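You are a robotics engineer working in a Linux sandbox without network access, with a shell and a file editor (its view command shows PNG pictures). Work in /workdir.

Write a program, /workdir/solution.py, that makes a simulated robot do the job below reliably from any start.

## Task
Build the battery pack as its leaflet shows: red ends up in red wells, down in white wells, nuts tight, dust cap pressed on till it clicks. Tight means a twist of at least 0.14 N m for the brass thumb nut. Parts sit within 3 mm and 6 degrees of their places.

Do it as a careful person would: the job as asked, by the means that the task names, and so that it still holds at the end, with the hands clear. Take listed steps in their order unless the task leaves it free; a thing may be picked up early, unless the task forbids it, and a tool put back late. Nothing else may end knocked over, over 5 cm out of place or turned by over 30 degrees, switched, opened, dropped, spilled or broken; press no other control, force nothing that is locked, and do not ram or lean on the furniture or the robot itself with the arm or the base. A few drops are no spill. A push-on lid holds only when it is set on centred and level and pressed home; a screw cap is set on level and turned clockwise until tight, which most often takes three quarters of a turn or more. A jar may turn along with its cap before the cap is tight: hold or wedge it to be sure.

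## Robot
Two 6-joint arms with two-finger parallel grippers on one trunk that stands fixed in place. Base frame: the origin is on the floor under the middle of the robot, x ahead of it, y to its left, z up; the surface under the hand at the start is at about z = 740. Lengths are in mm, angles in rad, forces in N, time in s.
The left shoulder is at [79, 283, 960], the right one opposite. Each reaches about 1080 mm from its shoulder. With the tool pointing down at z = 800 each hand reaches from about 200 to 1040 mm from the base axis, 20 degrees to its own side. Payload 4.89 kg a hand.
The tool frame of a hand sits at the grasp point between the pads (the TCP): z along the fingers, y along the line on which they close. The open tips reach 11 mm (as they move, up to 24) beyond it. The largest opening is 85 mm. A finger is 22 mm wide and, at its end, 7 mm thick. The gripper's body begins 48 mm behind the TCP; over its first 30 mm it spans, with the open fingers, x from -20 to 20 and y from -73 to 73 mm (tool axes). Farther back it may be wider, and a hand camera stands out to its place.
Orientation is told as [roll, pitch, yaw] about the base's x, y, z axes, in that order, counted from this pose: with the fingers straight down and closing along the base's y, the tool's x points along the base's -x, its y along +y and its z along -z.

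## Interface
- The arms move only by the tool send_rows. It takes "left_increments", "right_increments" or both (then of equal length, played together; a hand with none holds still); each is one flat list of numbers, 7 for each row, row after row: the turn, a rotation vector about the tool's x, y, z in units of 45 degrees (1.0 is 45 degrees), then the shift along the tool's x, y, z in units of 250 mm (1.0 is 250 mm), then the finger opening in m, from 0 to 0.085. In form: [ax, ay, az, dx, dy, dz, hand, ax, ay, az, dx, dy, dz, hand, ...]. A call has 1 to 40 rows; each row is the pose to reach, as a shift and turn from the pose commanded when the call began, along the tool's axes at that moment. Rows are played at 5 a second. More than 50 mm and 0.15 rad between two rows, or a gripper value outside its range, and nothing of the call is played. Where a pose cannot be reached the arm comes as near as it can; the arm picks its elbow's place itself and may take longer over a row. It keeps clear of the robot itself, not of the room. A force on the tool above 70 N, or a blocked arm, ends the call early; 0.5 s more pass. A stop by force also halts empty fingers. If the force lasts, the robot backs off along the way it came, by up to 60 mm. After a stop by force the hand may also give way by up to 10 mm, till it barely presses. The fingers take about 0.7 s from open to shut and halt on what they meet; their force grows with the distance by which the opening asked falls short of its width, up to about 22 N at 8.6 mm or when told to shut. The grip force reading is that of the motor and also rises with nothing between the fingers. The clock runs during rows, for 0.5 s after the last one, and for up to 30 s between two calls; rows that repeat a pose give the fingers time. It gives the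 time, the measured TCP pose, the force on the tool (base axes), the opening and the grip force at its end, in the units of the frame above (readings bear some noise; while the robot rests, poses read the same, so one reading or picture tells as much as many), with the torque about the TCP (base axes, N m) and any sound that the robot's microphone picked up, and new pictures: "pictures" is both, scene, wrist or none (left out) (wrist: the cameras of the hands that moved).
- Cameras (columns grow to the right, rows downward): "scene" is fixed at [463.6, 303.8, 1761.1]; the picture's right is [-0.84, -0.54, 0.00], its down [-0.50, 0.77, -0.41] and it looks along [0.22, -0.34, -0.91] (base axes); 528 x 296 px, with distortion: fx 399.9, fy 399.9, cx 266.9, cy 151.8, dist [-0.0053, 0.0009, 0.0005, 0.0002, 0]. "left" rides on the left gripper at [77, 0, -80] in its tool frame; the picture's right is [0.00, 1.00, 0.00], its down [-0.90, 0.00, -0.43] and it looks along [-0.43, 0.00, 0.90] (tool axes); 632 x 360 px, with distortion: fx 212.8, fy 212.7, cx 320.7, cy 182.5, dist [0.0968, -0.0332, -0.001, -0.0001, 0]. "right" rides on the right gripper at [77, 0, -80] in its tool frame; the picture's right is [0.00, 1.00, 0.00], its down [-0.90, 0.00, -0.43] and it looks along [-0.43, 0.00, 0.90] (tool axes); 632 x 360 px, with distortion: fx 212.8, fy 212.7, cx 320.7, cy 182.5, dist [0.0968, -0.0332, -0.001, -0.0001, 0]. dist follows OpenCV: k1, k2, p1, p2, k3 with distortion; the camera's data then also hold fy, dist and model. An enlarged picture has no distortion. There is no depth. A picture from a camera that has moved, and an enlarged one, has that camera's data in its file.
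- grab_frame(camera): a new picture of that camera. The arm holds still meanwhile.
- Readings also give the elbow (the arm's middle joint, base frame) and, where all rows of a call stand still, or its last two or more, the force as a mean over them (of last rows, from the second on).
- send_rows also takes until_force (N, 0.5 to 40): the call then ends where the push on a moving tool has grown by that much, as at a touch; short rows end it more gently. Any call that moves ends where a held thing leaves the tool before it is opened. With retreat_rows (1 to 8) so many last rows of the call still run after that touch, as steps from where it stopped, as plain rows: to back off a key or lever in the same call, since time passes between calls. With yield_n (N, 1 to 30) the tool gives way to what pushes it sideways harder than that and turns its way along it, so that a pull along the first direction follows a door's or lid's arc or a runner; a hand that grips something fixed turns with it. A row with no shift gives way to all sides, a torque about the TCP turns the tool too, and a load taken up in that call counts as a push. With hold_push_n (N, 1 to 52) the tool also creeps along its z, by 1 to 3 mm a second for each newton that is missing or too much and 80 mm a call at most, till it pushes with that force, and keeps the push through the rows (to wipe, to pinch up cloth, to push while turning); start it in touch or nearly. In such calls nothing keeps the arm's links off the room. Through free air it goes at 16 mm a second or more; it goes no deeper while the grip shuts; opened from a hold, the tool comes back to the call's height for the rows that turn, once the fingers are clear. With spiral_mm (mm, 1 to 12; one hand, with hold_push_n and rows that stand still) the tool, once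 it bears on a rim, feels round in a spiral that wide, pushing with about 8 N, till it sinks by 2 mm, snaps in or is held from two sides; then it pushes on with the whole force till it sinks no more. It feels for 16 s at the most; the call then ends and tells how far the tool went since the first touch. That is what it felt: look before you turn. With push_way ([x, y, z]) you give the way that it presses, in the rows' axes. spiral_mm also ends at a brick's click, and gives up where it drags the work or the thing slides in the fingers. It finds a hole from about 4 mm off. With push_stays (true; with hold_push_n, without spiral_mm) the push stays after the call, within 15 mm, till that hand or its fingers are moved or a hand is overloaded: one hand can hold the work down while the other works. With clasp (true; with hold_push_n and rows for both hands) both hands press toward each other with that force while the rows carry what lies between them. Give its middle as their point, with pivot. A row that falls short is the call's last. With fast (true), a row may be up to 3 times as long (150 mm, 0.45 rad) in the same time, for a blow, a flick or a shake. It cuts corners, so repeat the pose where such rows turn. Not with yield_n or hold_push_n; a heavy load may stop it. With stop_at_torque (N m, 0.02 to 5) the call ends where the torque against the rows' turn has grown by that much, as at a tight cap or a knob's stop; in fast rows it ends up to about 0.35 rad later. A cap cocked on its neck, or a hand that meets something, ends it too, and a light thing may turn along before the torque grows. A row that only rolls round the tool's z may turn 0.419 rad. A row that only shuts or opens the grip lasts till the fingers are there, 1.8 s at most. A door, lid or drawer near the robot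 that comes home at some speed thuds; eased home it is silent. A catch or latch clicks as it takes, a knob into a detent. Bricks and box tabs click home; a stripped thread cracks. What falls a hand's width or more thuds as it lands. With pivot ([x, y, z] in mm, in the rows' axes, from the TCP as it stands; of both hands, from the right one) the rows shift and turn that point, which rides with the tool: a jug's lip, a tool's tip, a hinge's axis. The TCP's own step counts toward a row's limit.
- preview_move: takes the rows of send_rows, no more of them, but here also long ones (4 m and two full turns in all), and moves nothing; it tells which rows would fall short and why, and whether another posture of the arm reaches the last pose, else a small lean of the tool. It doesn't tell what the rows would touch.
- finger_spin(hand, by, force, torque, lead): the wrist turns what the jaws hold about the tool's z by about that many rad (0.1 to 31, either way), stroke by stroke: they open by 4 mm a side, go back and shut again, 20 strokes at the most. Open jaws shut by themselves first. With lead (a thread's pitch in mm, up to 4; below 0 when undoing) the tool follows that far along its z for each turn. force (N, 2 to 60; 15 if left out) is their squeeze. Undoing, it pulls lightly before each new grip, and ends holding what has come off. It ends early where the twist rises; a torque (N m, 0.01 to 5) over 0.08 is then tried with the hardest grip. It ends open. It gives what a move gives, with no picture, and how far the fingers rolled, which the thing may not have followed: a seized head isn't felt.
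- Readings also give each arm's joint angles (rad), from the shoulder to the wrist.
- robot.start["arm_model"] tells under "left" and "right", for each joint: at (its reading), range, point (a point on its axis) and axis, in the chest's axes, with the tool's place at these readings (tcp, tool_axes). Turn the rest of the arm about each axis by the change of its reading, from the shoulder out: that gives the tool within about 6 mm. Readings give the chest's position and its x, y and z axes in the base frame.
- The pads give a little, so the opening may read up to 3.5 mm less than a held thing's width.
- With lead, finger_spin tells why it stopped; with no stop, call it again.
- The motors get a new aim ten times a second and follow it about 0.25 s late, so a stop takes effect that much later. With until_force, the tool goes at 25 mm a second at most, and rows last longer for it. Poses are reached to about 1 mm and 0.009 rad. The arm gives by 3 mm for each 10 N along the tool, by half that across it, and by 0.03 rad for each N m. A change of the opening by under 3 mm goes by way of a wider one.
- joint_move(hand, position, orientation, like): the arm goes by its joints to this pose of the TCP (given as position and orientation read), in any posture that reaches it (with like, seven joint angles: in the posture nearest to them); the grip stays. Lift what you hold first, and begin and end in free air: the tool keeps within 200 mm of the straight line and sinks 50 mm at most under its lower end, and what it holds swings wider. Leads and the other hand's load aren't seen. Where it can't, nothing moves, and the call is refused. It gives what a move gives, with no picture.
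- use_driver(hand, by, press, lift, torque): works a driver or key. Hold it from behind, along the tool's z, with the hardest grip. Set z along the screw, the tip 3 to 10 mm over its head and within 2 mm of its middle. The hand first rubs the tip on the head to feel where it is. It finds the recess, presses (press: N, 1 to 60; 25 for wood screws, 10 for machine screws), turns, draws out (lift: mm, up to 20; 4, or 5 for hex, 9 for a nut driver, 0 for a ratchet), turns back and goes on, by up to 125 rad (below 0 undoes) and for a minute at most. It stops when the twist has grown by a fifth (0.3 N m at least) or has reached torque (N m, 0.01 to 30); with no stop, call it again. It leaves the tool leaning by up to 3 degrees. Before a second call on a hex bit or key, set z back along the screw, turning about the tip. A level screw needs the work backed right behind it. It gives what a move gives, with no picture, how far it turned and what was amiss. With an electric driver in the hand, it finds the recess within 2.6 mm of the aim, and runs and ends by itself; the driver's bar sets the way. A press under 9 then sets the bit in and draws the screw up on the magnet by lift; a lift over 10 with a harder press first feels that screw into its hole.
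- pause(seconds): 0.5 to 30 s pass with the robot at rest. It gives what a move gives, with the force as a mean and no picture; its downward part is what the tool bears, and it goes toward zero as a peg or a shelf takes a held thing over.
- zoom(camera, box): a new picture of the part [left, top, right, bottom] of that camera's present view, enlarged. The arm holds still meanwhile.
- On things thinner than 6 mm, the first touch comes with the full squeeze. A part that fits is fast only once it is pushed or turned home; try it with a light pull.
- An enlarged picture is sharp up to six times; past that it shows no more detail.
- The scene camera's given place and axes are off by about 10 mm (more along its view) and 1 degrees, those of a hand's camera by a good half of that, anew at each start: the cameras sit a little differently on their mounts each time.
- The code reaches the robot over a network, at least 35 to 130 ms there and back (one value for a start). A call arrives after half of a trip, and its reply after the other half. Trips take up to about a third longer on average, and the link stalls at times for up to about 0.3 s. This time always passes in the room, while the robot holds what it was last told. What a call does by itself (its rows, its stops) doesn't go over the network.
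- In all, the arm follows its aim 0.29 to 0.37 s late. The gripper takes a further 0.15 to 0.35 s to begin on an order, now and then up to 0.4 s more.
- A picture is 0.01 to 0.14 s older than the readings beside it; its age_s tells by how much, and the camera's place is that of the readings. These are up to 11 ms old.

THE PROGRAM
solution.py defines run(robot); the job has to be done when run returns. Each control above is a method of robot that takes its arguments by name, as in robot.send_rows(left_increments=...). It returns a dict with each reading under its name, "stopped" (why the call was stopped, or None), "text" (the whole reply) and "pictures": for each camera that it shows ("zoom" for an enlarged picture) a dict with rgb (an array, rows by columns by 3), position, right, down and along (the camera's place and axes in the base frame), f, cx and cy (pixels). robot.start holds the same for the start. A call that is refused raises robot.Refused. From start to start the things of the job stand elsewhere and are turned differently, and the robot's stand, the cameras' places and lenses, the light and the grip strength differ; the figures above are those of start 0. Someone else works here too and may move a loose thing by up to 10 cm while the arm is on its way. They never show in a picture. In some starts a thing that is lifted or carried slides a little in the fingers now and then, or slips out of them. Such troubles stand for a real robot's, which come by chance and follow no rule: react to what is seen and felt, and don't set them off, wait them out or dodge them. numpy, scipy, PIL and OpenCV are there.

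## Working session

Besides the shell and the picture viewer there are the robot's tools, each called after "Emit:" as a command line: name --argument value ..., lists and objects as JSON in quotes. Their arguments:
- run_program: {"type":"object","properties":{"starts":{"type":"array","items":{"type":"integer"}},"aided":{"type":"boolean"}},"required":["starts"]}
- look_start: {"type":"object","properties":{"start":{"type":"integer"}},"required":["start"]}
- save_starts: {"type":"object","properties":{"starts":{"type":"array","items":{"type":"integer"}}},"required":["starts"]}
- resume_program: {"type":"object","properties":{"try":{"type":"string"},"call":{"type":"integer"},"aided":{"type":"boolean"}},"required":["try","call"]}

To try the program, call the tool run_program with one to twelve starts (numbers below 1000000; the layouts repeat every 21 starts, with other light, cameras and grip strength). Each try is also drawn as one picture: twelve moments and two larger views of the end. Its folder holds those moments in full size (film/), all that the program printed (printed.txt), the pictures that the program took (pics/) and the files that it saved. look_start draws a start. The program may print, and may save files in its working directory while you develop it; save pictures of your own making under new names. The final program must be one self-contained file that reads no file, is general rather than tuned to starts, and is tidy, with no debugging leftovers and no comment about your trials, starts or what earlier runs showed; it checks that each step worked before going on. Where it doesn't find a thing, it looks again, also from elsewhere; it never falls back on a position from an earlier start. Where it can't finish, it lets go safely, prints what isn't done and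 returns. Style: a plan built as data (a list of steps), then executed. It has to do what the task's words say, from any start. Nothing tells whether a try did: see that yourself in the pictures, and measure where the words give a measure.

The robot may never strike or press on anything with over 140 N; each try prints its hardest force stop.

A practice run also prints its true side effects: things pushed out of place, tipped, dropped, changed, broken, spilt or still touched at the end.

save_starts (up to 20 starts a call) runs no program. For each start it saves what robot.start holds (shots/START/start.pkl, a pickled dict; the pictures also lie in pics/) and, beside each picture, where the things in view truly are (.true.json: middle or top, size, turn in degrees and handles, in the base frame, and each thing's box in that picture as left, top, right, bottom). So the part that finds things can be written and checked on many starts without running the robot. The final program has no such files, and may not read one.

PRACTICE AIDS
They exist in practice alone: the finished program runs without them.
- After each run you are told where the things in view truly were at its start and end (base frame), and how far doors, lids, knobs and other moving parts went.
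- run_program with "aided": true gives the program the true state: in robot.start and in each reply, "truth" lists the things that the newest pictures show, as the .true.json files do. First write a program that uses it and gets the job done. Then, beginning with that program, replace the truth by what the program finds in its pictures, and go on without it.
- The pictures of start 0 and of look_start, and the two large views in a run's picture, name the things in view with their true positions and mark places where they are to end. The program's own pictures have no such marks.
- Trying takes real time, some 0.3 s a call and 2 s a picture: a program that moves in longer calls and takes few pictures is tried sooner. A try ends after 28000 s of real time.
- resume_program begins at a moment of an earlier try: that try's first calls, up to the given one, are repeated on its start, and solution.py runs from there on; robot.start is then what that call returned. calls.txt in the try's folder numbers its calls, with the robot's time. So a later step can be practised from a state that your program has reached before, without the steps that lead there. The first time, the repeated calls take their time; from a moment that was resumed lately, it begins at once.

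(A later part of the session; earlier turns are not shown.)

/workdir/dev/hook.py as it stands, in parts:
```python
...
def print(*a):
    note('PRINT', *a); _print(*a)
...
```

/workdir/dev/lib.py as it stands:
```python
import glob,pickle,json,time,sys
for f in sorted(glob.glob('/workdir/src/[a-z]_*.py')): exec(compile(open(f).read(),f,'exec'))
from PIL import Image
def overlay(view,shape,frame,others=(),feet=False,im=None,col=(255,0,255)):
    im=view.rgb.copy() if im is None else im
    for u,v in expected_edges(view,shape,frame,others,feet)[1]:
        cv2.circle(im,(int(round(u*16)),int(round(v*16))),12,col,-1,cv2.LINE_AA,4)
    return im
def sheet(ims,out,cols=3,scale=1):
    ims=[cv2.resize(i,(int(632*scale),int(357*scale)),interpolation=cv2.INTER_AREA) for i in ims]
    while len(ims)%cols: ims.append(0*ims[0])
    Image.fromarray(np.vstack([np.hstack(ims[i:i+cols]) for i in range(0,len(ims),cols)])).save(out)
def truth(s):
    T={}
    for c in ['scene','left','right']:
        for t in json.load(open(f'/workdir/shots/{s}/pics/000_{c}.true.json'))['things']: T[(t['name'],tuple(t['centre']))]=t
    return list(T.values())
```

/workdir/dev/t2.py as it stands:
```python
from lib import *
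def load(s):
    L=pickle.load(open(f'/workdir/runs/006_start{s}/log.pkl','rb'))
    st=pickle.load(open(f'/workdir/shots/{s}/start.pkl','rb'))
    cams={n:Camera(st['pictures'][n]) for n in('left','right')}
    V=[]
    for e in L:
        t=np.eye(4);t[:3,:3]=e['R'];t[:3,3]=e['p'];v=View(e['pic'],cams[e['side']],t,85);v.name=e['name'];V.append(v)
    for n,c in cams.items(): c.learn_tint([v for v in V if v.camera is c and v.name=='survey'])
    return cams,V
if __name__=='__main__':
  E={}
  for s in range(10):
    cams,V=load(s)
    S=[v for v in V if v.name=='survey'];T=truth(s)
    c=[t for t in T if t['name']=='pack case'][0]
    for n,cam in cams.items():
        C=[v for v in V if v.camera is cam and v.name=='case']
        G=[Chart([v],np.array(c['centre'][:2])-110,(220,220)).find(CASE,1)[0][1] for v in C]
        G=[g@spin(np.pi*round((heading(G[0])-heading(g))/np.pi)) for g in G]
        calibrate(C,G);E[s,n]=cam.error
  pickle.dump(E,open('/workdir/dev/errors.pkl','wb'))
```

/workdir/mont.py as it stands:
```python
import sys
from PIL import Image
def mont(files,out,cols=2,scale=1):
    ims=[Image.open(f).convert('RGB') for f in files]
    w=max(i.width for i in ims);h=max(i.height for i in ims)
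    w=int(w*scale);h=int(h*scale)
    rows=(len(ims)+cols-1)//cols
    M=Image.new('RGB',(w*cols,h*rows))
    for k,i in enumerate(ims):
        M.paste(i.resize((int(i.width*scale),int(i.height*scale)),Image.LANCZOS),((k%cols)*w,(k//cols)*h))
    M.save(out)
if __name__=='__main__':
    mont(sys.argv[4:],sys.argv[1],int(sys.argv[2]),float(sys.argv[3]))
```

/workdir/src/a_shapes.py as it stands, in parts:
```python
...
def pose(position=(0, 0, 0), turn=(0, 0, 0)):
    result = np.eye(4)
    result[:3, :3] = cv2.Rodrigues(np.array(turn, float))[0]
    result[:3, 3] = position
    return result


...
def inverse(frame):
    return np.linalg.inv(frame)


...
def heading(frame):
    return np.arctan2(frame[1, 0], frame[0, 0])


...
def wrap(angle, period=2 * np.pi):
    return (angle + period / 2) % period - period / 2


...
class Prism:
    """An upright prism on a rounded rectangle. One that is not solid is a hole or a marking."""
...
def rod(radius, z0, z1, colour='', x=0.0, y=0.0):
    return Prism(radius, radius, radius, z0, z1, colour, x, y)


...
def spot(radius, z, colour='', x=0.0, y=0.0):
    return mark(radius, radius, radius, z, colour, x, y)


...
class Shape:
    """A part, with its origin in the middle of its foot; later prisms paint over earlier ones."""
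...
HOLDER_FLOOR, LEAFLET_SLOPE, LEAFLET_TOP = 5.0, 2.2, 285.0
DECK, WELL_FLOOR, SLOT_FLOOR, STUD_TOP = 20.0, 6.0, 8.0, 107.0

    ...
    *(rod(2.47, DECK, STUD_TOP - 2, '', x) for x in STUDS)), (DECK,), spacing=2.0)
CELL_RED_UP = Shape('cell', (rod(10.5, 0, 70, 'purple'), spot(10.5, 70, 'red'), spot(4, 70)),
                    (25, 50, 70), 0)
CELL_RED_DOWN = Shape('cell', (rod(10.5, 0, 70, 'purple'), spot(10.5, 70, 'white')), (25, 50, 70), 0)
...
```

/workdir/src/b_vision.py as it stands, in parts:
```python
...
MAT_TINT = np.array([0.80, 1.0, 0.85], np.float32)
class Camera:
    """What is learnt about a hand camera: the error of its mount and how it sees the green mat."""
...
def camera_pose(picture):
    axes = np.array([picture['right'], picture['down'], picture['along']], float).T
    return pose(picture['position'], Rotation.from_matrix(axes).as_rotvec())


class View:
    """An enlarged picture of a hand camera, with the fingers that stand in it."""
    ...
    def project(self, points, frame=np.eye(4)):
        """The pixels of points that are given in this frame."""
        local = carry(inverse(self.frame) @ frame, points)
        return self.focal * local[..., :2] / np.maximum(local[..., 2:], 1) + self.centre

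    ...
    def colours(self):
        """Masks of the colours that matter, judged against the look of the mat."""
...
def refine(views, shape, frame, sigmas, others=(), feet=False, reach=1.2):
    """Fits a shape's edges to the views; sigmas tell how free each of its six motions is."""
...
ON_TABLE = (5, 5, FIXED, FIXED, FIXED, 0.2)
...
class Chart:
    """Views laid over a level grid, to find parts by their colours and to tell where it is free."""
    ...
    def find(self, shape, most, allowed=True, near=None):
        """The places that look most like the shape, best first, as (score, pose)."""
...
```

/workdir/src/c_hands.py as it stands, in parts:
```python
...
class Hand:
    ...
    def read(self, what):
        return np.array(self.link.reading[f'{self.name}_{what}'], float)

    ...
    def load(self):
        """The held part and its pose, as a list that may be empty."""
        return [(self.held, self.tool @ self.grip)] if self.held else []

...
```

```bash
cd /workdir && cut -c1-190 runs/007_start0/log.txt | head -110; tail -1 runs/007_start0/log.txt
```

```text
  72.9 c46 calib [-0.85 -0.87 -9.8 ] [ -0.85 -14.05  -2.53] [591.91 -43.08] 89.19
 107.7 c60 calib [  0.68   5.7  -11.51] [7.64 4.51 3.84] [592.49 -43.25] 89.17
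 107.7 c60 survey [('cell gr', 716, -152), ('contact', 742, -332), ('lid', 590, -226), ('monitor', 862, 270), ('cell', 920, 244), ('cell', 802, -12), ('cell', 704, 76), ('cell', 698, -34), (
 125.0 c65 #1 v18 case sup 0.88/852 at [592.02 -43.03 740.  ] d [0.21 0.48 0.  ] [0.   0.   0.03]
 125.0 c65 wells [0. 1. 1. 1. 0. 0.]
 125.0 c65 == cell 1
 125.0 c65 grasp left cell at [700. 254.] cost 0.0 yaw -0.00 lean 0 w 21
 136.3 c70 #2 v19 part 0.23 sup 0.90/268 at [699.36 253.77 745.  ] d [-0.64 -0.23  5.  ] [ 0.   -0.    0.95]
 139.9 c73 #3 v20 near sup 0.92/536 at [699.74 253.71 743.86] d [ 0.39 -0.06 -1.14] [ 0. -0.  0.]
 145.1 c76 gap 21.0
 155.0 c81 #4 v21 grip sup 0.94/234 at [574.74 -42.93 860.8 ] d [0.14 0.05 0.64] [ 0.03 -0.54 -0.  ]
 155.0 c82 #5 v22 case sup 0.80/747 at [592.36 -43.54 740.  ] d [-0.51 -0.35  0.  ] [ 0.    0.   -0.05]
 158.9 c85 #6 v23 grip sup 0.83/234 at [575.37 -42.99 764.37] d [-0.12 -0.05  0.73] [-0.14 -0.57 -0.  ]
 163.9 c87 peck [0. 0.] from [-1.01  0.53 14.95] to [-0.51  0.13 -0.65] True [ 1.3  0.4 -0.7] [-0.03  0.05 -0.01]
 171.5 c93 #7 v24 seated sup 0.70/226 at [574.56 -43.95 738.44] d [ 0.67  0.2  -7.56] [-0.68  1.41 -0.33]
 171.5 c93 == cell 2
 171.5 c93 grasp left cell at [704.  76.] cost 0.0 yaw -0.26 lean 0 w 21
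 177.9 c96 #8 v25 part 0.41 sup 0.86/293 at [705.45  76.58 740.  ] d [ 1.45  0.58 -0.  ] [0.   0.   2.95]
 182.0 c99 #9 v26 near sup 0.81/586 at [705.71  76.49 739.77] d [ 0.25 -0.09 -0.23] [0. 0. 0.]
 187.2 c102 gap 20.7
 196.6 c107 #10 v27 grip sup 0.92/260 at [576.26 -19.61 860.67] d [ 0.92  1.23 -0.48] [ 1.08 -0.41 -0.  ]
 196.6 c108 #11 v28 case sup 0.70/590 at [592.65 -43.51 740.  ] d [ 0.03 -0.29  0.  ] [-0.   -0.    0.02]
 200.5 c111 #12 v29 grip sup 0.85/262 at [575.42 -17.74 764.69] d [-0.17 -0.11  0.39] [-0.14 -0.16 -0.  ]
 205.6 c113 peck [0. 0.] from [-0.05 -0.36 16.26] to [-0.16  0.24 -1.34] True [-1.3  0.   0.8] [-0.03  0.    0.  ]
 214.1 c119 #13 v30 seated sup 0.94/263 at [575.77 -18.02 745.49] d [-0.25  0.76 -0.51] [ 0.03 -0.41  0.02]
 214.1 c119 == cell 3
 214.1 c119 grasp left cell at [920. 244.] cost 0.0 yaw -0.00 lean 0 w 21
 220.9 c122 #14 v31 part 0.43 sup 0.91/293 at [921.29 243.96 740.  ] d [ 1.29 -0.04 -0.  ] [0.   0.   0.29]
 225.0 c125 #15 v32 near sup 0.88/586 at [921.53 243.97 739.47] d [ 0.23  0.01 -0.53] [-0.  0. -0.]
 230.3 c128 gap 21.1
 240.2 c133 #16 v33 grip sup 0.93/263 at [575.09 -69.97 860.16] d [ 1.53 -0.14 -0.64] [ 0.1  -0.77 -0.  ]
 240.2 c134 #17 v34 case sup 0.79/712 at [592.6  -43.16 740.  ] d [0.35 0.05 0.  ] [-0.   -0.    0.01]
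 244.2 c137 #18 v35 grip sup 0.74/261 at [575.22 -66.24 764.44] d [-1.62  0.06  0.92] [ 0.01  0.72 -0.  ]
 247.5 c139 peck [0. 0.] from [ 0.07  0.33 15.73] to [-0.01 -0.17 12.13] True [-0.3  0.1 -1.2] [0.02 0.05 0.01]
 250.2 c141 peck [0. 0.] from [ 0.07 -0.09 14.13] to [ 0.77  0.04 12.33] True [-1.1 -0.1 -0.7] [-0.01  0.    0.  ]
 253.1 c143 peck [0.6 0. ] from [-0.04  0.81 14.13] to [-0.02 -0.27 12.13] True [-0.8  0.3 -0.2] [ 0.01  0.07 -0.01]
 255.9 c145 peck [ 0.3 -0.5] from [ 0.86  0.92 15.13] to [ 0.39  0.13 12.63] True [-0.8 -0.3  0.7] [0.01 0.01 0.01]
 258.8 c147 peck [-0.3 -0.5] from [ 0.16  0.91 15.13] to [ 0.57  0.34 12.73] True [-1.5 -0.9 -0.9] [-0.05  0.08  0.  ]
 261.4 c149 peck [-0.6  0. ] from [ 0.42  1.33 14.74] to [ 0.43  0.25 12.24] True [-0.7 -0.6  0.1] [0.   0.09 0.02]
 266.1 c151 peck [-0.3  0.5] from [ 0.14 -0.37 15.54] to [-0.26 -0.58 -1.16] True [-0.2 -0.6 -0.3] [-0.05  0.02 -0.01]
 274.9 c157 #19 v36 seated sup 0.92/260 at [574.44 -66.88 743.65] d [-1.03  0.17 -2.35] [ 0.17  0.65 -0.29]
 274.9 c157 == cell 4
 274.9 c157 grasp left cell at [698. -34.] cost 0.1 yaw -0.52 lean 0 w 21
 280.6 c160 #20 v37 part 0.33 sup 0.88/293 at [697.64 -32.98 745.  ] d [-0.36  1.02  5.  ] [-0.    0.    0.52]
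 284.8 c163 #21 v38 gone sup 0.30/293 at [696.78 -32.39 745.  ] d [-0.86  0.59 -0.  ] [-0.    0.    3.62]
 284.8 c163 grasp left cell at [697.64 -32.98] cost 0.1 yaw -0.52 lean 0 w 21
 289.2 c166 #22 v39 part 0.34 sup 0.85/293 at [699.07 -34.   740.  ] d [ 1.43 -1.02 -5.  ] [-0.    0.   -1.04]
 292.8 c169 #23 v40 near sup 0.82/586 at [699.58 -34.19 738.79] d [ 0.51 -0.19 -1.21] [-0.  0.  0.]
 298.1 c172 gap 21.0
 306.8 c177 #24 v41 grip sup 0.86/262 at [610.89 -44.08 860.8 ] d [0.5  0.17 0.28] [ 0.07 -0.48 -0.  ]
 306.8 c178 #25 v42 case sup 0.81/533 at [592.73 -43.4  740.  ] d [-0.24 -0.13  0.  ] [-0.    0.    0.06]
 310.9 c181 #26 v43 grip sup 0.88/263 at [610.79 -43.96 763.54] d [ 0.08  0.35 -0.09] [ 0.29  0.01 -0.  ]
 316.0 c183 peck [0. 0.] from [ 0.45 -0.23 16.18] to [ 0.44  0.17 -1.92] True [-0.7 -0.2  0.5] [-0.02  0.04 -0.01]
 323.9 c189 #27 v44 seated sup 0.90/259 at [611.31 -43.24 742.92] d [-0.41  0.58 -3.08] [ 0.08  0.75 -0.23]
 323.9 c189 == cell 5
 323.9 c189 grasp left cell at [648. 202.] cost 0.1 yaw -0.26 lean 0 w 21
 330.1 c192 #28 v45 part 0.19 sup 0.94/268 at [647.62 201.37 745.  ] d [-0.38 -0.63  5.  ] [ 0.   -0.    0.53]
 334.3 c195 #29 v46 near sup 0.91/536 at [648.03 201.41 743.97] d [ 0.42  0.04 -1.03] [ 0. -0.  0.]
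 339.7 c198 gap 21.2
 349.0 c203 #30 v47 grip sup 0.92/235 at [611.78 -19.17 861.27] d [0.62 0.09 0.13] [-0.05 -0.48 -0.  ]
 349.0 c204 #31 v48 case sup 0.72/378 at [592.76 -43.39 740.  ] d [ 0.02 -0.03  0.  ] [0.   0.   0.23]
 353.0 c207 #32 v49 grip sup 0.88/235 at [612.46 -18.32 764.27] d [-0.15  0.19  0.29] [ 0.17 -0.03 -0.  ]
 358.2 c209 peck [0. 0.] from [-0.08  0.96 16.09] to [ 0.52 -0.04 -1.51] True [0.3 0.5 0.7] [ 0.   -0.01  0.02]
 365.4 c214 #33 v50 seated sup 0.79/218 at [612.25 -21.26 734.98] d [  2.69   1.29 -11.02] [ 0.12  0.53 -0.03]
 365.4 c214 == cell 6
 365.4 c214 grasp right cell at [802. -12.] cost 0.1 yaw 0.26 lean 0 w 21
 378.6 c219 #34 v51 part 0.47 sup 0.94/293 at [803.09 -10.6  740.  ] d [1.09 1.4  0.  ] [-0.    0.    0.48]
 383.0 c222 #35 v52 near sup 0.84/586 at [803.49 -10.63 739.33] d [ 0.4  -0.03 -0.67] [-0.  0. -0.]
 388.2 c225 gap 20.7
 398.1 c230 #36 v53 grip sup 0.88/263 at [ 573.97  -57.25 1049.42] d [1.02 0.02 0.35] [-0.11 -1.06  0.  ]
 406.8 c234 #37 v54 grip sup 0.88/262 at [ 522.29   29.87 1048.49] d [-0.11 -0.06  0.1 ] [-0.03  0.08  0.  ]
 412.5 c237 gap 20.8 [-0.3  0.5 -0.6]
 422.4 c242 #38 v55 grip sup 0.96/239 at [ 558.71  -30.01 1047.8 ] d [ 1.99  0.46 -1.4 ] [ 0.21 -1.7   0.  ]
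 431.5 c245 #39 v56 grip sup 0.97/238 at [610.81 -68.81 860.52] d [0.46 0.01 0.09] [ 0.02 -0.31 -0.  ]
 431.5 c246 #40 v57 case sup 0.79/494 at [592.9  -43.25 740.  ] d [ 0.14 -0.14 -0.  ] [-0.   -0.   -0.33]
 435.5 c249 #41 v58 grip sup 0.82/240 at [611.2  -67.84 763.6 ] d [-0.43  0.28 -0.03] [0.23 0.34 0.  ]
 440.8 c251 peck [0. 0.] from [-0.05  0.44 15.95] to [ 0.06 -0.16 -1.85] True [-0.6  0.5  0.2] [-0.01  0.03  0.03]
 448.4 c257 #42 v59 seated sup 0.88/230 at [610.8  -67.68 741.11] d [-0.84  0.27 -4.89] [0.03 1.22 0.62]
 448.4 c257 == monitor board
 448.4 c257 grasp left monitor board at [862. 270.] cost 1.5 yaw -1.54 lean 0 w 7
 454.3 c260 #43 v60 part 0.03 sup 0.67/161 at [857.4  272.55 745.  ] d [2.69 4.53 5.  ] [ 0.   -0.    3.32]
 454.3 c261 grasp left monitor board at [858. 244.] cost 1.1 yaw 1.00 lean 0 w 7
 463.4 c264 #44 v62 part 0.31 sup 0.91/159 at [857.5  269.19 745.  ] d [20.92 14.03  5.  ] [ 0.    0.   37.31]
 463.4 c264 grasp left monitor board at [857.5  269.19] cost 1.5 yaw -1.49 lean 0 w 7
 471.9 c267 #45 v63 part 0.06 sup 0.63/161 at [857.34 273.13 745.  ] d [ 3.94 -0.16  0.  ] [ 0.   -0.    0.77]
 471.9 c268 grasp left monitor board at [874. 294.] cost 1.6 yaw -1.54 lean 0 w 7
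 475.5 c271 #46 v65 part 0.02 sup 0.40/161 at [856.62 284.71 745.  ] d [-8.78 17.65  5.  ] [-0.    0.    1.91]
 522.9 c303 survey [('cell gr', 716, -152), ('contact', 742, -332), ('lid', 590, -226), ('monitor', 858, 244), ('dust ca', 680, 34), ('thumb n', 614, -324), ('thumb n', 854, -118), ('sleeve'
 522.9 c303 grasp left monitor board at [858. 244.] cost 1.3 yaw 1.20 lean 0 w 7
 536.0 c308 #47 v77 part 0.41 sup 0.91/152 at [858.06 271.1  740.  ] d [25.28  9.76  0.  ] [-0.    0.   26.59]
 536.0 c308 grasp left monitor board at [858.06 271.1 ] cost 1.5 yaw -1.48 lean 0 w 7
 545.0 c311 #48 v78 part 0.06 sup 0.86/161 at [857.71 269.08 745.  ] d [-1.98  0.54  5.  ] [-0.    0.   -0.35]
 545.0 c312 grasp left monitor board at [860. 298.] cost 1.6 yaw -1.54 lean 0 w 7
 548.5 c315 #49 v80 part 0.02 sup 0.49/161 at [856.84 287.89 740.  ] d [-10.01   3.45  -0.  ] [ 0.   -0.    0.13]
 597.4 c348 survey [('cell gr', 716, -152), ('contact', 742, -332), ('lid', 590, -226), ('monitor', 858, 242), ('dust ca', 680, 34), ('thumb n', 614, -322), ('thumb n', 852, -116), ('sleeve'
 597.4 c348 grasp left monitor board at [858. 242.] cost 1.3 yaw 1.20 lean 0 w 7
 610.5 c353 #50 v92 part 0.38 sup 0.76/149 at [857.7  266.84 745.  ] d [23.04  9.28  5.  ] [ 0.  -0.  26.9]
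 610.5 c353 grasp left monitor board at [857.7  266.84] cost 1.4 yaw -1.47 lean 0 w 7
 618.1 c355 #51 v93 part 0.07 sup 0.84/161 at [858.01 269.25 745.  ] d [ 2.37 -0.54 -0.  ] [-0.    0.   -0.65]
 618.1 c356 PRINT monitor board: no monitor board could be taken up
 665.4 c387 survey [('cell gr', 716, -152), ('contact', 742, -332), ('lid', 590, -226), ('monitor', 858, 244), ('dust ca', 680, 34), ('thumb n', 614, -324), ('thumb n', 852, -116), ('sleeve'
 665.4 c387 grasp left monitor board at [858. 244.] cost 1.1 yaw 1.00 lean 0 w 7
 678.3 c392 #52 v105 part 0.31 sup 0.92/159 at [857.54 269.03 745.  ] d [20.81 13.91  5.  ] [ 0.    0.   37.34]
 678.3 c392 grasp left monitor board at [857.54 269.03] cost 1.5 yaw -1.49 lean 0 w 7
 687.0 c395 #53 v106 part 0.06 sup 0.63/161 at [857.18 273.77 745.  ] d [ 4.76 -0.03  0.  ] [ 0.   -0.    0.71]
 734.5 c427 survey [('cell gr', 718, -152), ('contact', 742, -332), ('lid', 590, -226), ('monitor', 858, 244), ('dust ca', 680, 34), ('thumb n', 614, -324), ('thumb n', 852, -116), ('sleeve'
 734.5 c427 grasp left monitor board at [858. 244.] cost 1.1 yaw 1.00 lean 0 w 7
 747.6 c432 #54 v118 part 0.32 sup 0.92/159 at [857.7  268.99 745.  ] d [20.87 13.75  5.  ] [-0.    0.   37.33]
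 747.6 c432 grasp left monitor board at [857.7  268.99] cost 1.5 yaw -1.49 lean 0 w 7
 756.3 c435 #55 v119 part 0.07 sup 0.62/161 at [857.35 273.49 745.  ] d [ 4.52 -0.01  0.  ] [ 0.   -0.    0.66]
 888.4 c515 real 794 cpu 46
```

View /workdir/runs/007_start0/film.png

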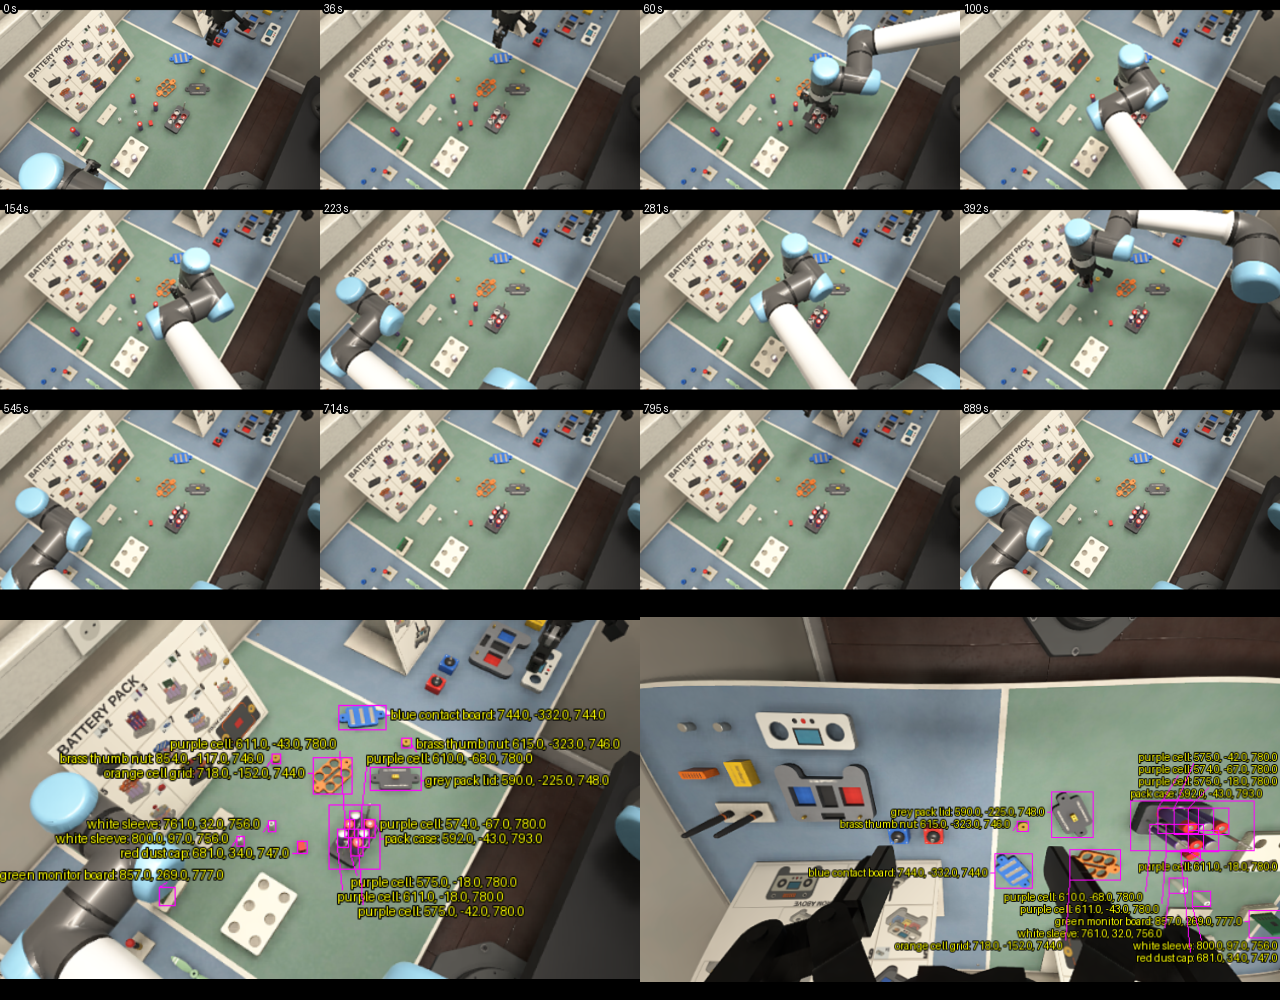

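```bash
cd /workdir/runs/007_start0 && python3 ../../mont.py ../../v/a.png 3 1 o043.jpg o044.jpg o048.jpg o007.jpg o033.jpg o020.jpg o016.jpg o018.jpg o031.jpg
```

```text
(no output)
```

View /workdir/v/a.png

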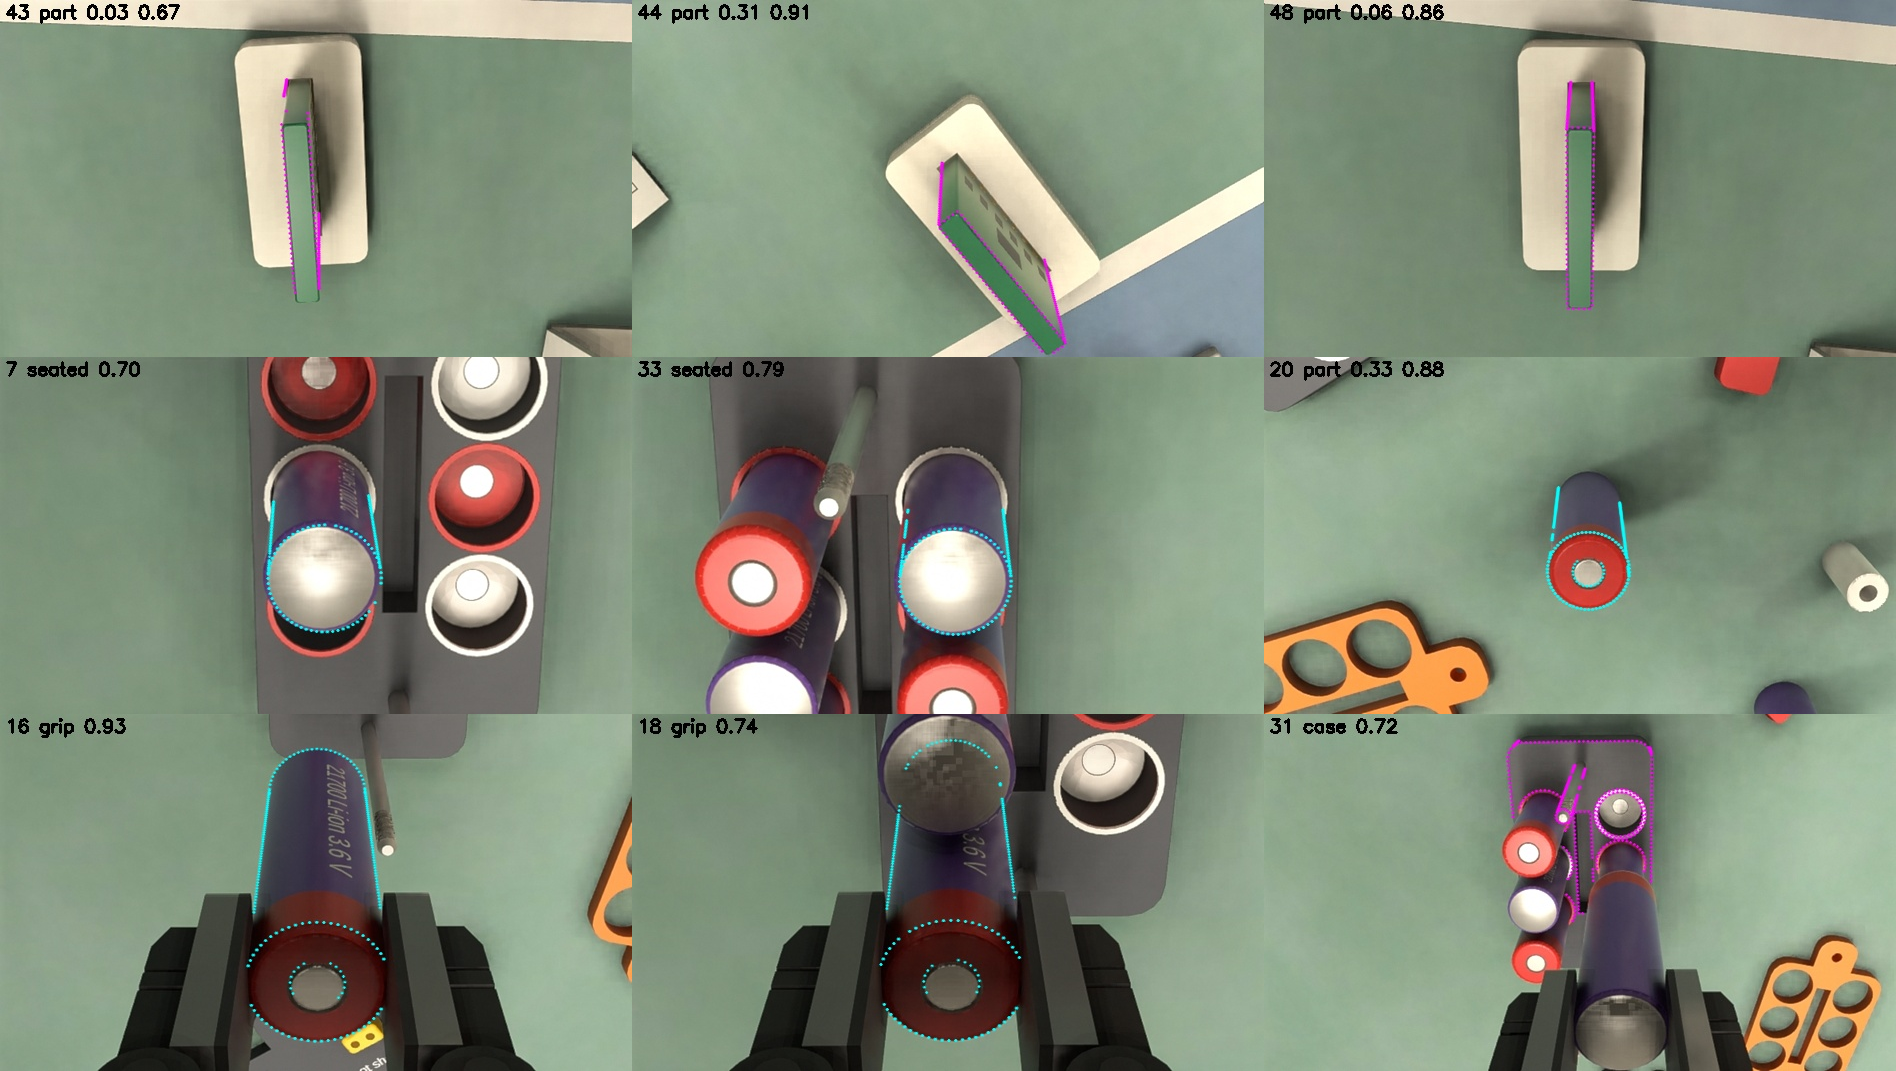

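```bash
cd /workdir && cat >> dev/lib.py <<'E'
def note(*a): pass
class Run:
    def __init__(s,name):
        s.dir=glob.glob(f'/workdir/runs/{name}')[0]
        s.L=pickle.load(open(s.dir+'/views.pkl','rb'))
        s.cams={n:Camera(dict(f=212.8,cx=320.7,cy=182.5,rgb=np.zeros((360,632,3)))) for n in('left','right')}
        s.files=sorted(glob.glob(s.dir+'/pics/*_zoom.png'),key=lambda f:int(f.split('/')[-1].split('_')[0]))
        for e in s.L:
            c=s.cams[e['side']];c.error=e['error'];c.mat=e['mat'];c.offsets.append(inverse(e['tool'])@camera_pose(e['pic']))
        s.c={}
    def __getitem__(s,i):
        if i not in s.c:
            e=s.L[i];pic=dict(e['pic'],rgb=np.array(Image.open(s.files[i]).convert('RGB')))
            v=View(pic,s.cams[e['side']],e['tool'],round(e['gap']));v.e=e;s.c[i]=v
        return s.c[i]
def cm(v):
    im=np.zeros_like(v.rgb)
    for n,c in dict(pale=(180,170,150),floor=(90,110,150),mat=(90,140,100),dark=(50,50,50),white=(255,255,255),red=(255,0,0),orange=(255,128,0),yellow=(255,255,0),green=(0,200,0),blue=(0,0,255),purple=(160,0,255)).items(): im[v.colours[n]>0]=c
    return im
def rz_map(pairs,rs,zs,near=False):
    """edge strength of circles (r,z) about the z axis of frames"""
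    a=np.linspace(0,2*np.pi,90,endpoint=False);out=0
    for v,f in pairs:
        g=np.sqrt((cv2.Sobel(v.smooth,cv2.CV_32F,1,0)**2+cv2.Sobel(v.smooth,cv2.CV_32F,0,1)**2).sum(2))
        eye=(inverse(f)@v.frame)[:3,3];aa=np.arctan2(eye[1],eye[0])+(a-np.pi)/2.2 if near else a
        P=np.stack(np.broadcast_arrays(rs[None,:,None]*np.cos(aa),rs[None,:,None]*np.sin(aa),zs[:,None,None]),-1)
        px=v.project(P.reshape(-1,len(a),3),f).astype(np.float32)
        out=out+np.sqrt(cv2.remap(g,px,None,cv2.INTER_LINEAR)).mean(1).reshape(len(zs),len(rs))
    return out/len(pairs)
def peaks(M,rs,zs,n=6):
    from scipy import ndimage
    I=np.argwhere(M==ndimage.maximum_filter(M,5));I=sorted(I,key=lambda i:-M[tuple(i)])[:n]
    return [(round(float(rs[j]),2),round(float(zs[i]),2),round(float(M[i,j]),2)) for i,j in I]
E
cd dev && python3 - <<'E'
from lib import *
R=Run('007_start0');print(len(R.L),len(R.files))
ims=[cv2.resize(R[i].rgb[150:357,130:497],(632,357),interpolation=cv2.INTER_CUBIC) for i in (27,21)]+[R[26].rgb,R[20].rgb,R[30].rgb,R[32].rgb]
sheet(ims,'../v/a.png',3,1)
rs=np.arange(3,11.2,0.05);zs=np.arange(65,73,0.1)
BODY=Shape('c',(rod(10.5,0,60),),(),0); 
for (a,b,p,z) in ((25,26,(705.5,76.5),740),(31,32,(921.3,244),740),(39,40,(699.1,-34),740),(51,52,(803.1,-10.6),740),(19,20,(699.4,253.8),745),(45,46,(647.6,201.4),745)):
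    f=refine([R[a],R[b]],CELL_RED_UP if z==740 else CELL_RED_DOWN,pose((*p,z)),ON_TABLE,feet=z==740).pose
    print(f[:3,3].round(2),peaks(rz_map([(R[a],f),(R[b],f)],rs,zs),rs,zs))
for i,pts in ((60,[(300,200),(200,200),(500,100)]),(62,[(360,280),(330,220),(100,100)]),(78,[(317,200),(100,100)])):
    v=R[i];rgb=cv2.GaussianBlur(v.rgb,(0,0),1.5)*(MAT_TINT/v.camera.mat);h=cv2.cvtColor(rgb.astype(np.float32),cv2.COLOR_RGB2HSV)
    print(i,[h[y,x].round(2) for x,y in pts])
E
```

```text
147 147
[705.56  76.54 740.  ] [(3.85, 71.4, 1.03), (10.4, 70.1, 0.98), (9.55, 71.8, 0.77), (11.15, 65.5, 0.45), (7.9, 65.0, 0.39), (6.5, 65.0, 0.36)]
[921.28 243.97 740.  ] [(3.85, 71.3, 1.0), (10.4, 70.0, 0.88), (4.2, 72.0, 0.85), (9.1, 71.1, 0.48), (11.15, 65.8, 0.44), (6.55, 65.0, 0.37)]
[699.07 -33.91 740.  ] [(3.8, 71.3, 1.1), (10.4, 69.9, 1.0), (7.4, 65.2, 0.4), (7.85, 65.0, 0.39), (6.1, 65.0, 0.39), (6.7, 66.3, 0.38)]
[803.13 -10.7  740.  ] [(3.8, 71.3, 1.01), (10.4, 69.9, 0.89), (7.0, 65.0, 0.4), (7.4, 65.8, 0.4), (7.7, 65.4, 0.39), (7.4, 65.0, 0.39)]
[699.1  253.71 745.  ] [(9.55, 71.3, 0.85), (9.45, 71.8, 0.82), (10.4, 69.9, 0.73), (7.55, 65.4, 0.4), (7.4, 65.0, 0.4), (9.2, 66.6, 0.38)]
[647.5  201.55 745.  ] [(10.45, 70.0, 0.99), (9.55, 71.2, 0.95), (7.5, 65.0, 0.45), (5.75, 65.0, 0.33), (3.0, 65.3, 0.32), (3.45, 65.0, 0.32)]
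60 [array([131.85,   0.24,   1.01], dtype=float32), array([130.1 ,   0.2 ,   0.88], dtype=float32), array([132.6 ,   0.22,   0.86], dtype=float32)]
62 [array([138.87,   0.53,   0.75], dtype=float32), array([137.99,   0.52,   0.71], dtype=float32), array([134.3 ,   0.21,   1.05], dtype=float32)]
78 [array([132.95,   0.31,   0.86], dtype=float32), array([131.73,   0.2 ,   0.81], dtype=float32)]
```

View /workdir/v/a.png

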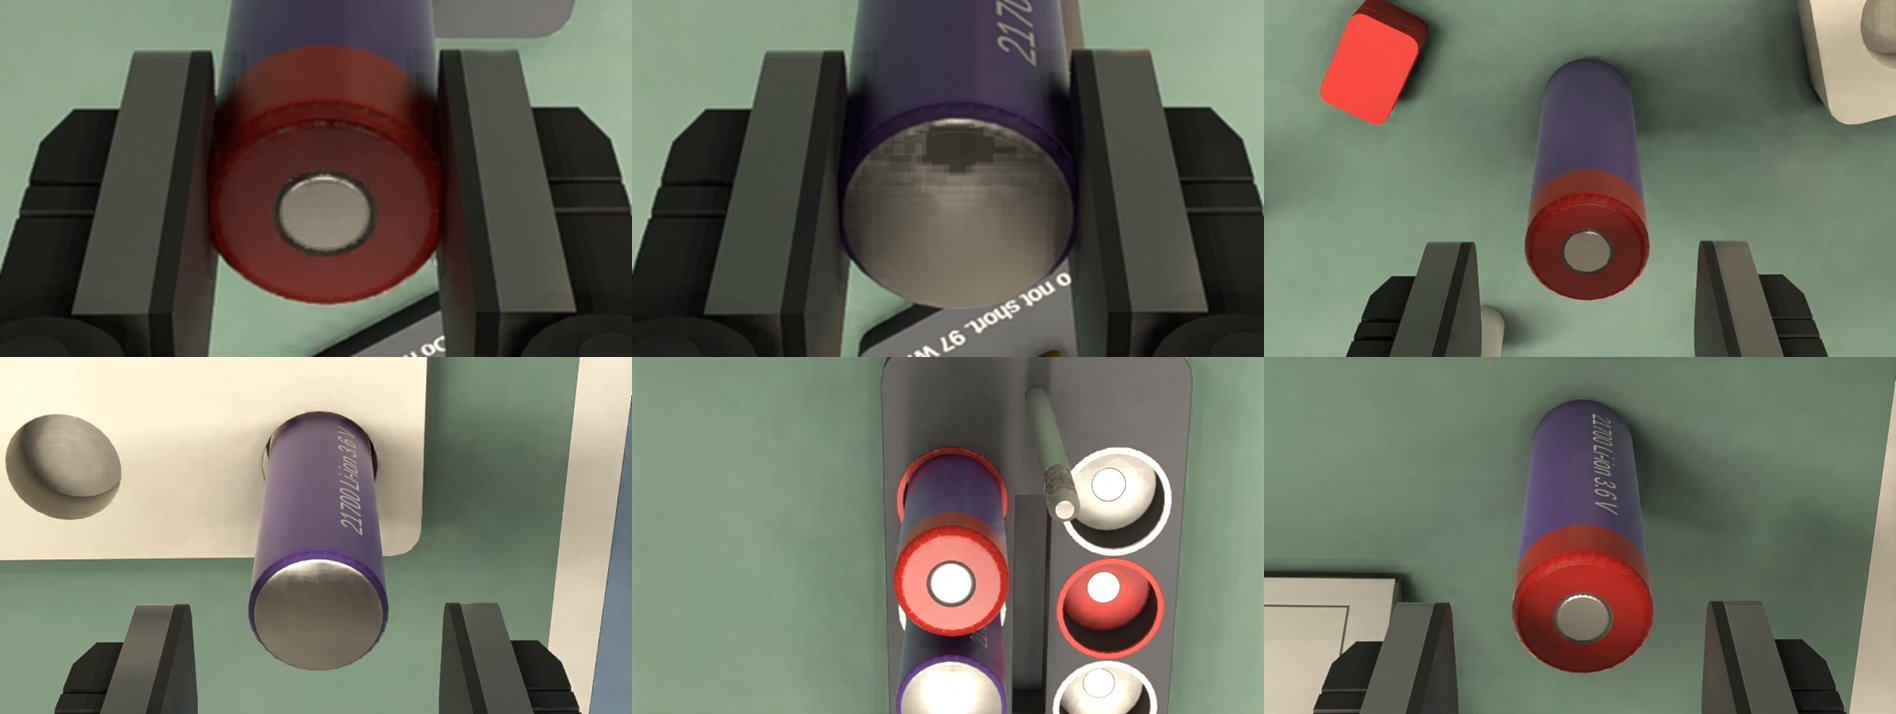

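```bash
cd /workdir && python3 - <<'E'
p='/workdir/src/a_shapes.py'
s=open(p).read()
a=s.index("CELL_RED_UP =");b=s.index("BOARD =")
s=s[:a]+'''CELL_RED_UP = Shape('cell', (rod(10.47, 1, 69, 'purple'), spot(9.55, 70, 'red'), spot(3.82, 70)),
                    (25, 50, 70), 0)
CELL_RED_DOWN = Shape('cell', (rod(10.47, 1, 69, 'purple'), spot(9.55, 70, 'white')), (25, 50, 70), 0)
'''+s[b:]
s=s.replace("20.0, 6.0, 8.0, 107.0","20.0, 5.0, 5.0, 107.0")
open(p,'w').write(s)
E
cd dev && cat > t4.py <<'E'
from t2 import *
E=pickle.load(open('errors.pkl','rb'))
sets=[]
for s in range(10):
    cams,V=load(s)
    for n,c in cams.items(): c.error=E[s,n]
    sets.append(([v for v in V if v.name=='survey'],[t for t in truth(s) if 'monitor' in t['name']][0]))
R=Run('007_start0');sets+=[([R[i] for i in range(a,a+10)],sets[0][1]) for a in (0,67,82)]
for lv,h in (((30,55),64),((18,64),64),((20,69),69),((20,45,69),69)):
    B=Shape('b',(Prism(26,3.5,0.7,0,h,'green'),),lv);o=[]
    for S,t in sets:
        F=Chart(S,t['centre'][:2],100).find(B,2);sc,p=F[0]
        o.append(f"{sc:.2f}/{np.linalg.norm(p[:2,3]-t['centre'][:2]):.0f}/{np.degrees(wrap(heading(p)-np.radians(t['yaw']),np.pi)):.0f}")
    print(lv,*o)
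E
python3 t4.py
```

```text
(30, 55) 0.30/4/-3 0.36/3/1 0.26/4/-4 0.28/2/4 0.40/3/3 0.32/4/-3 0.30/3/-7 0.28/4/4 0.29/13/-36 0.26/0/-3 0.28/4/-3 0.27/4/-3 0.29/4/-3
(18, 64) 0.39/0/-3 0.43/0/1 0.37/0/-4 0.25/2/-8 0.33/2/3 0.42/2/-3 0.32/2/5 0.34/0/4 0.28/0/-1 0.27/2/-3 0.36/0/-3 0.36/0/-3 0.36/0/-3
(20, 69) 0.39/3/-3 0.42/2/1 0.36/2/-4 0.22/2/-8 0.28/3/3 0.42/3/-3 0.33/4/5 0.32/2/4 0.28/3/-1 0.25/2/-3 0.36/3/-3 0.36/3/-3 0.36/2/-3
(20, 45, 69) 0.20/3/-3 0.22/2/1 0.18/2/-4 0.26/2/-8 0.31/0/3 0.21/3/-3 0.22/4/5 0.17/2/4 0.20/3/-1 0.25/2/-3 0.20/3/-3 0.19/3/-3 0.19/2/-3
```

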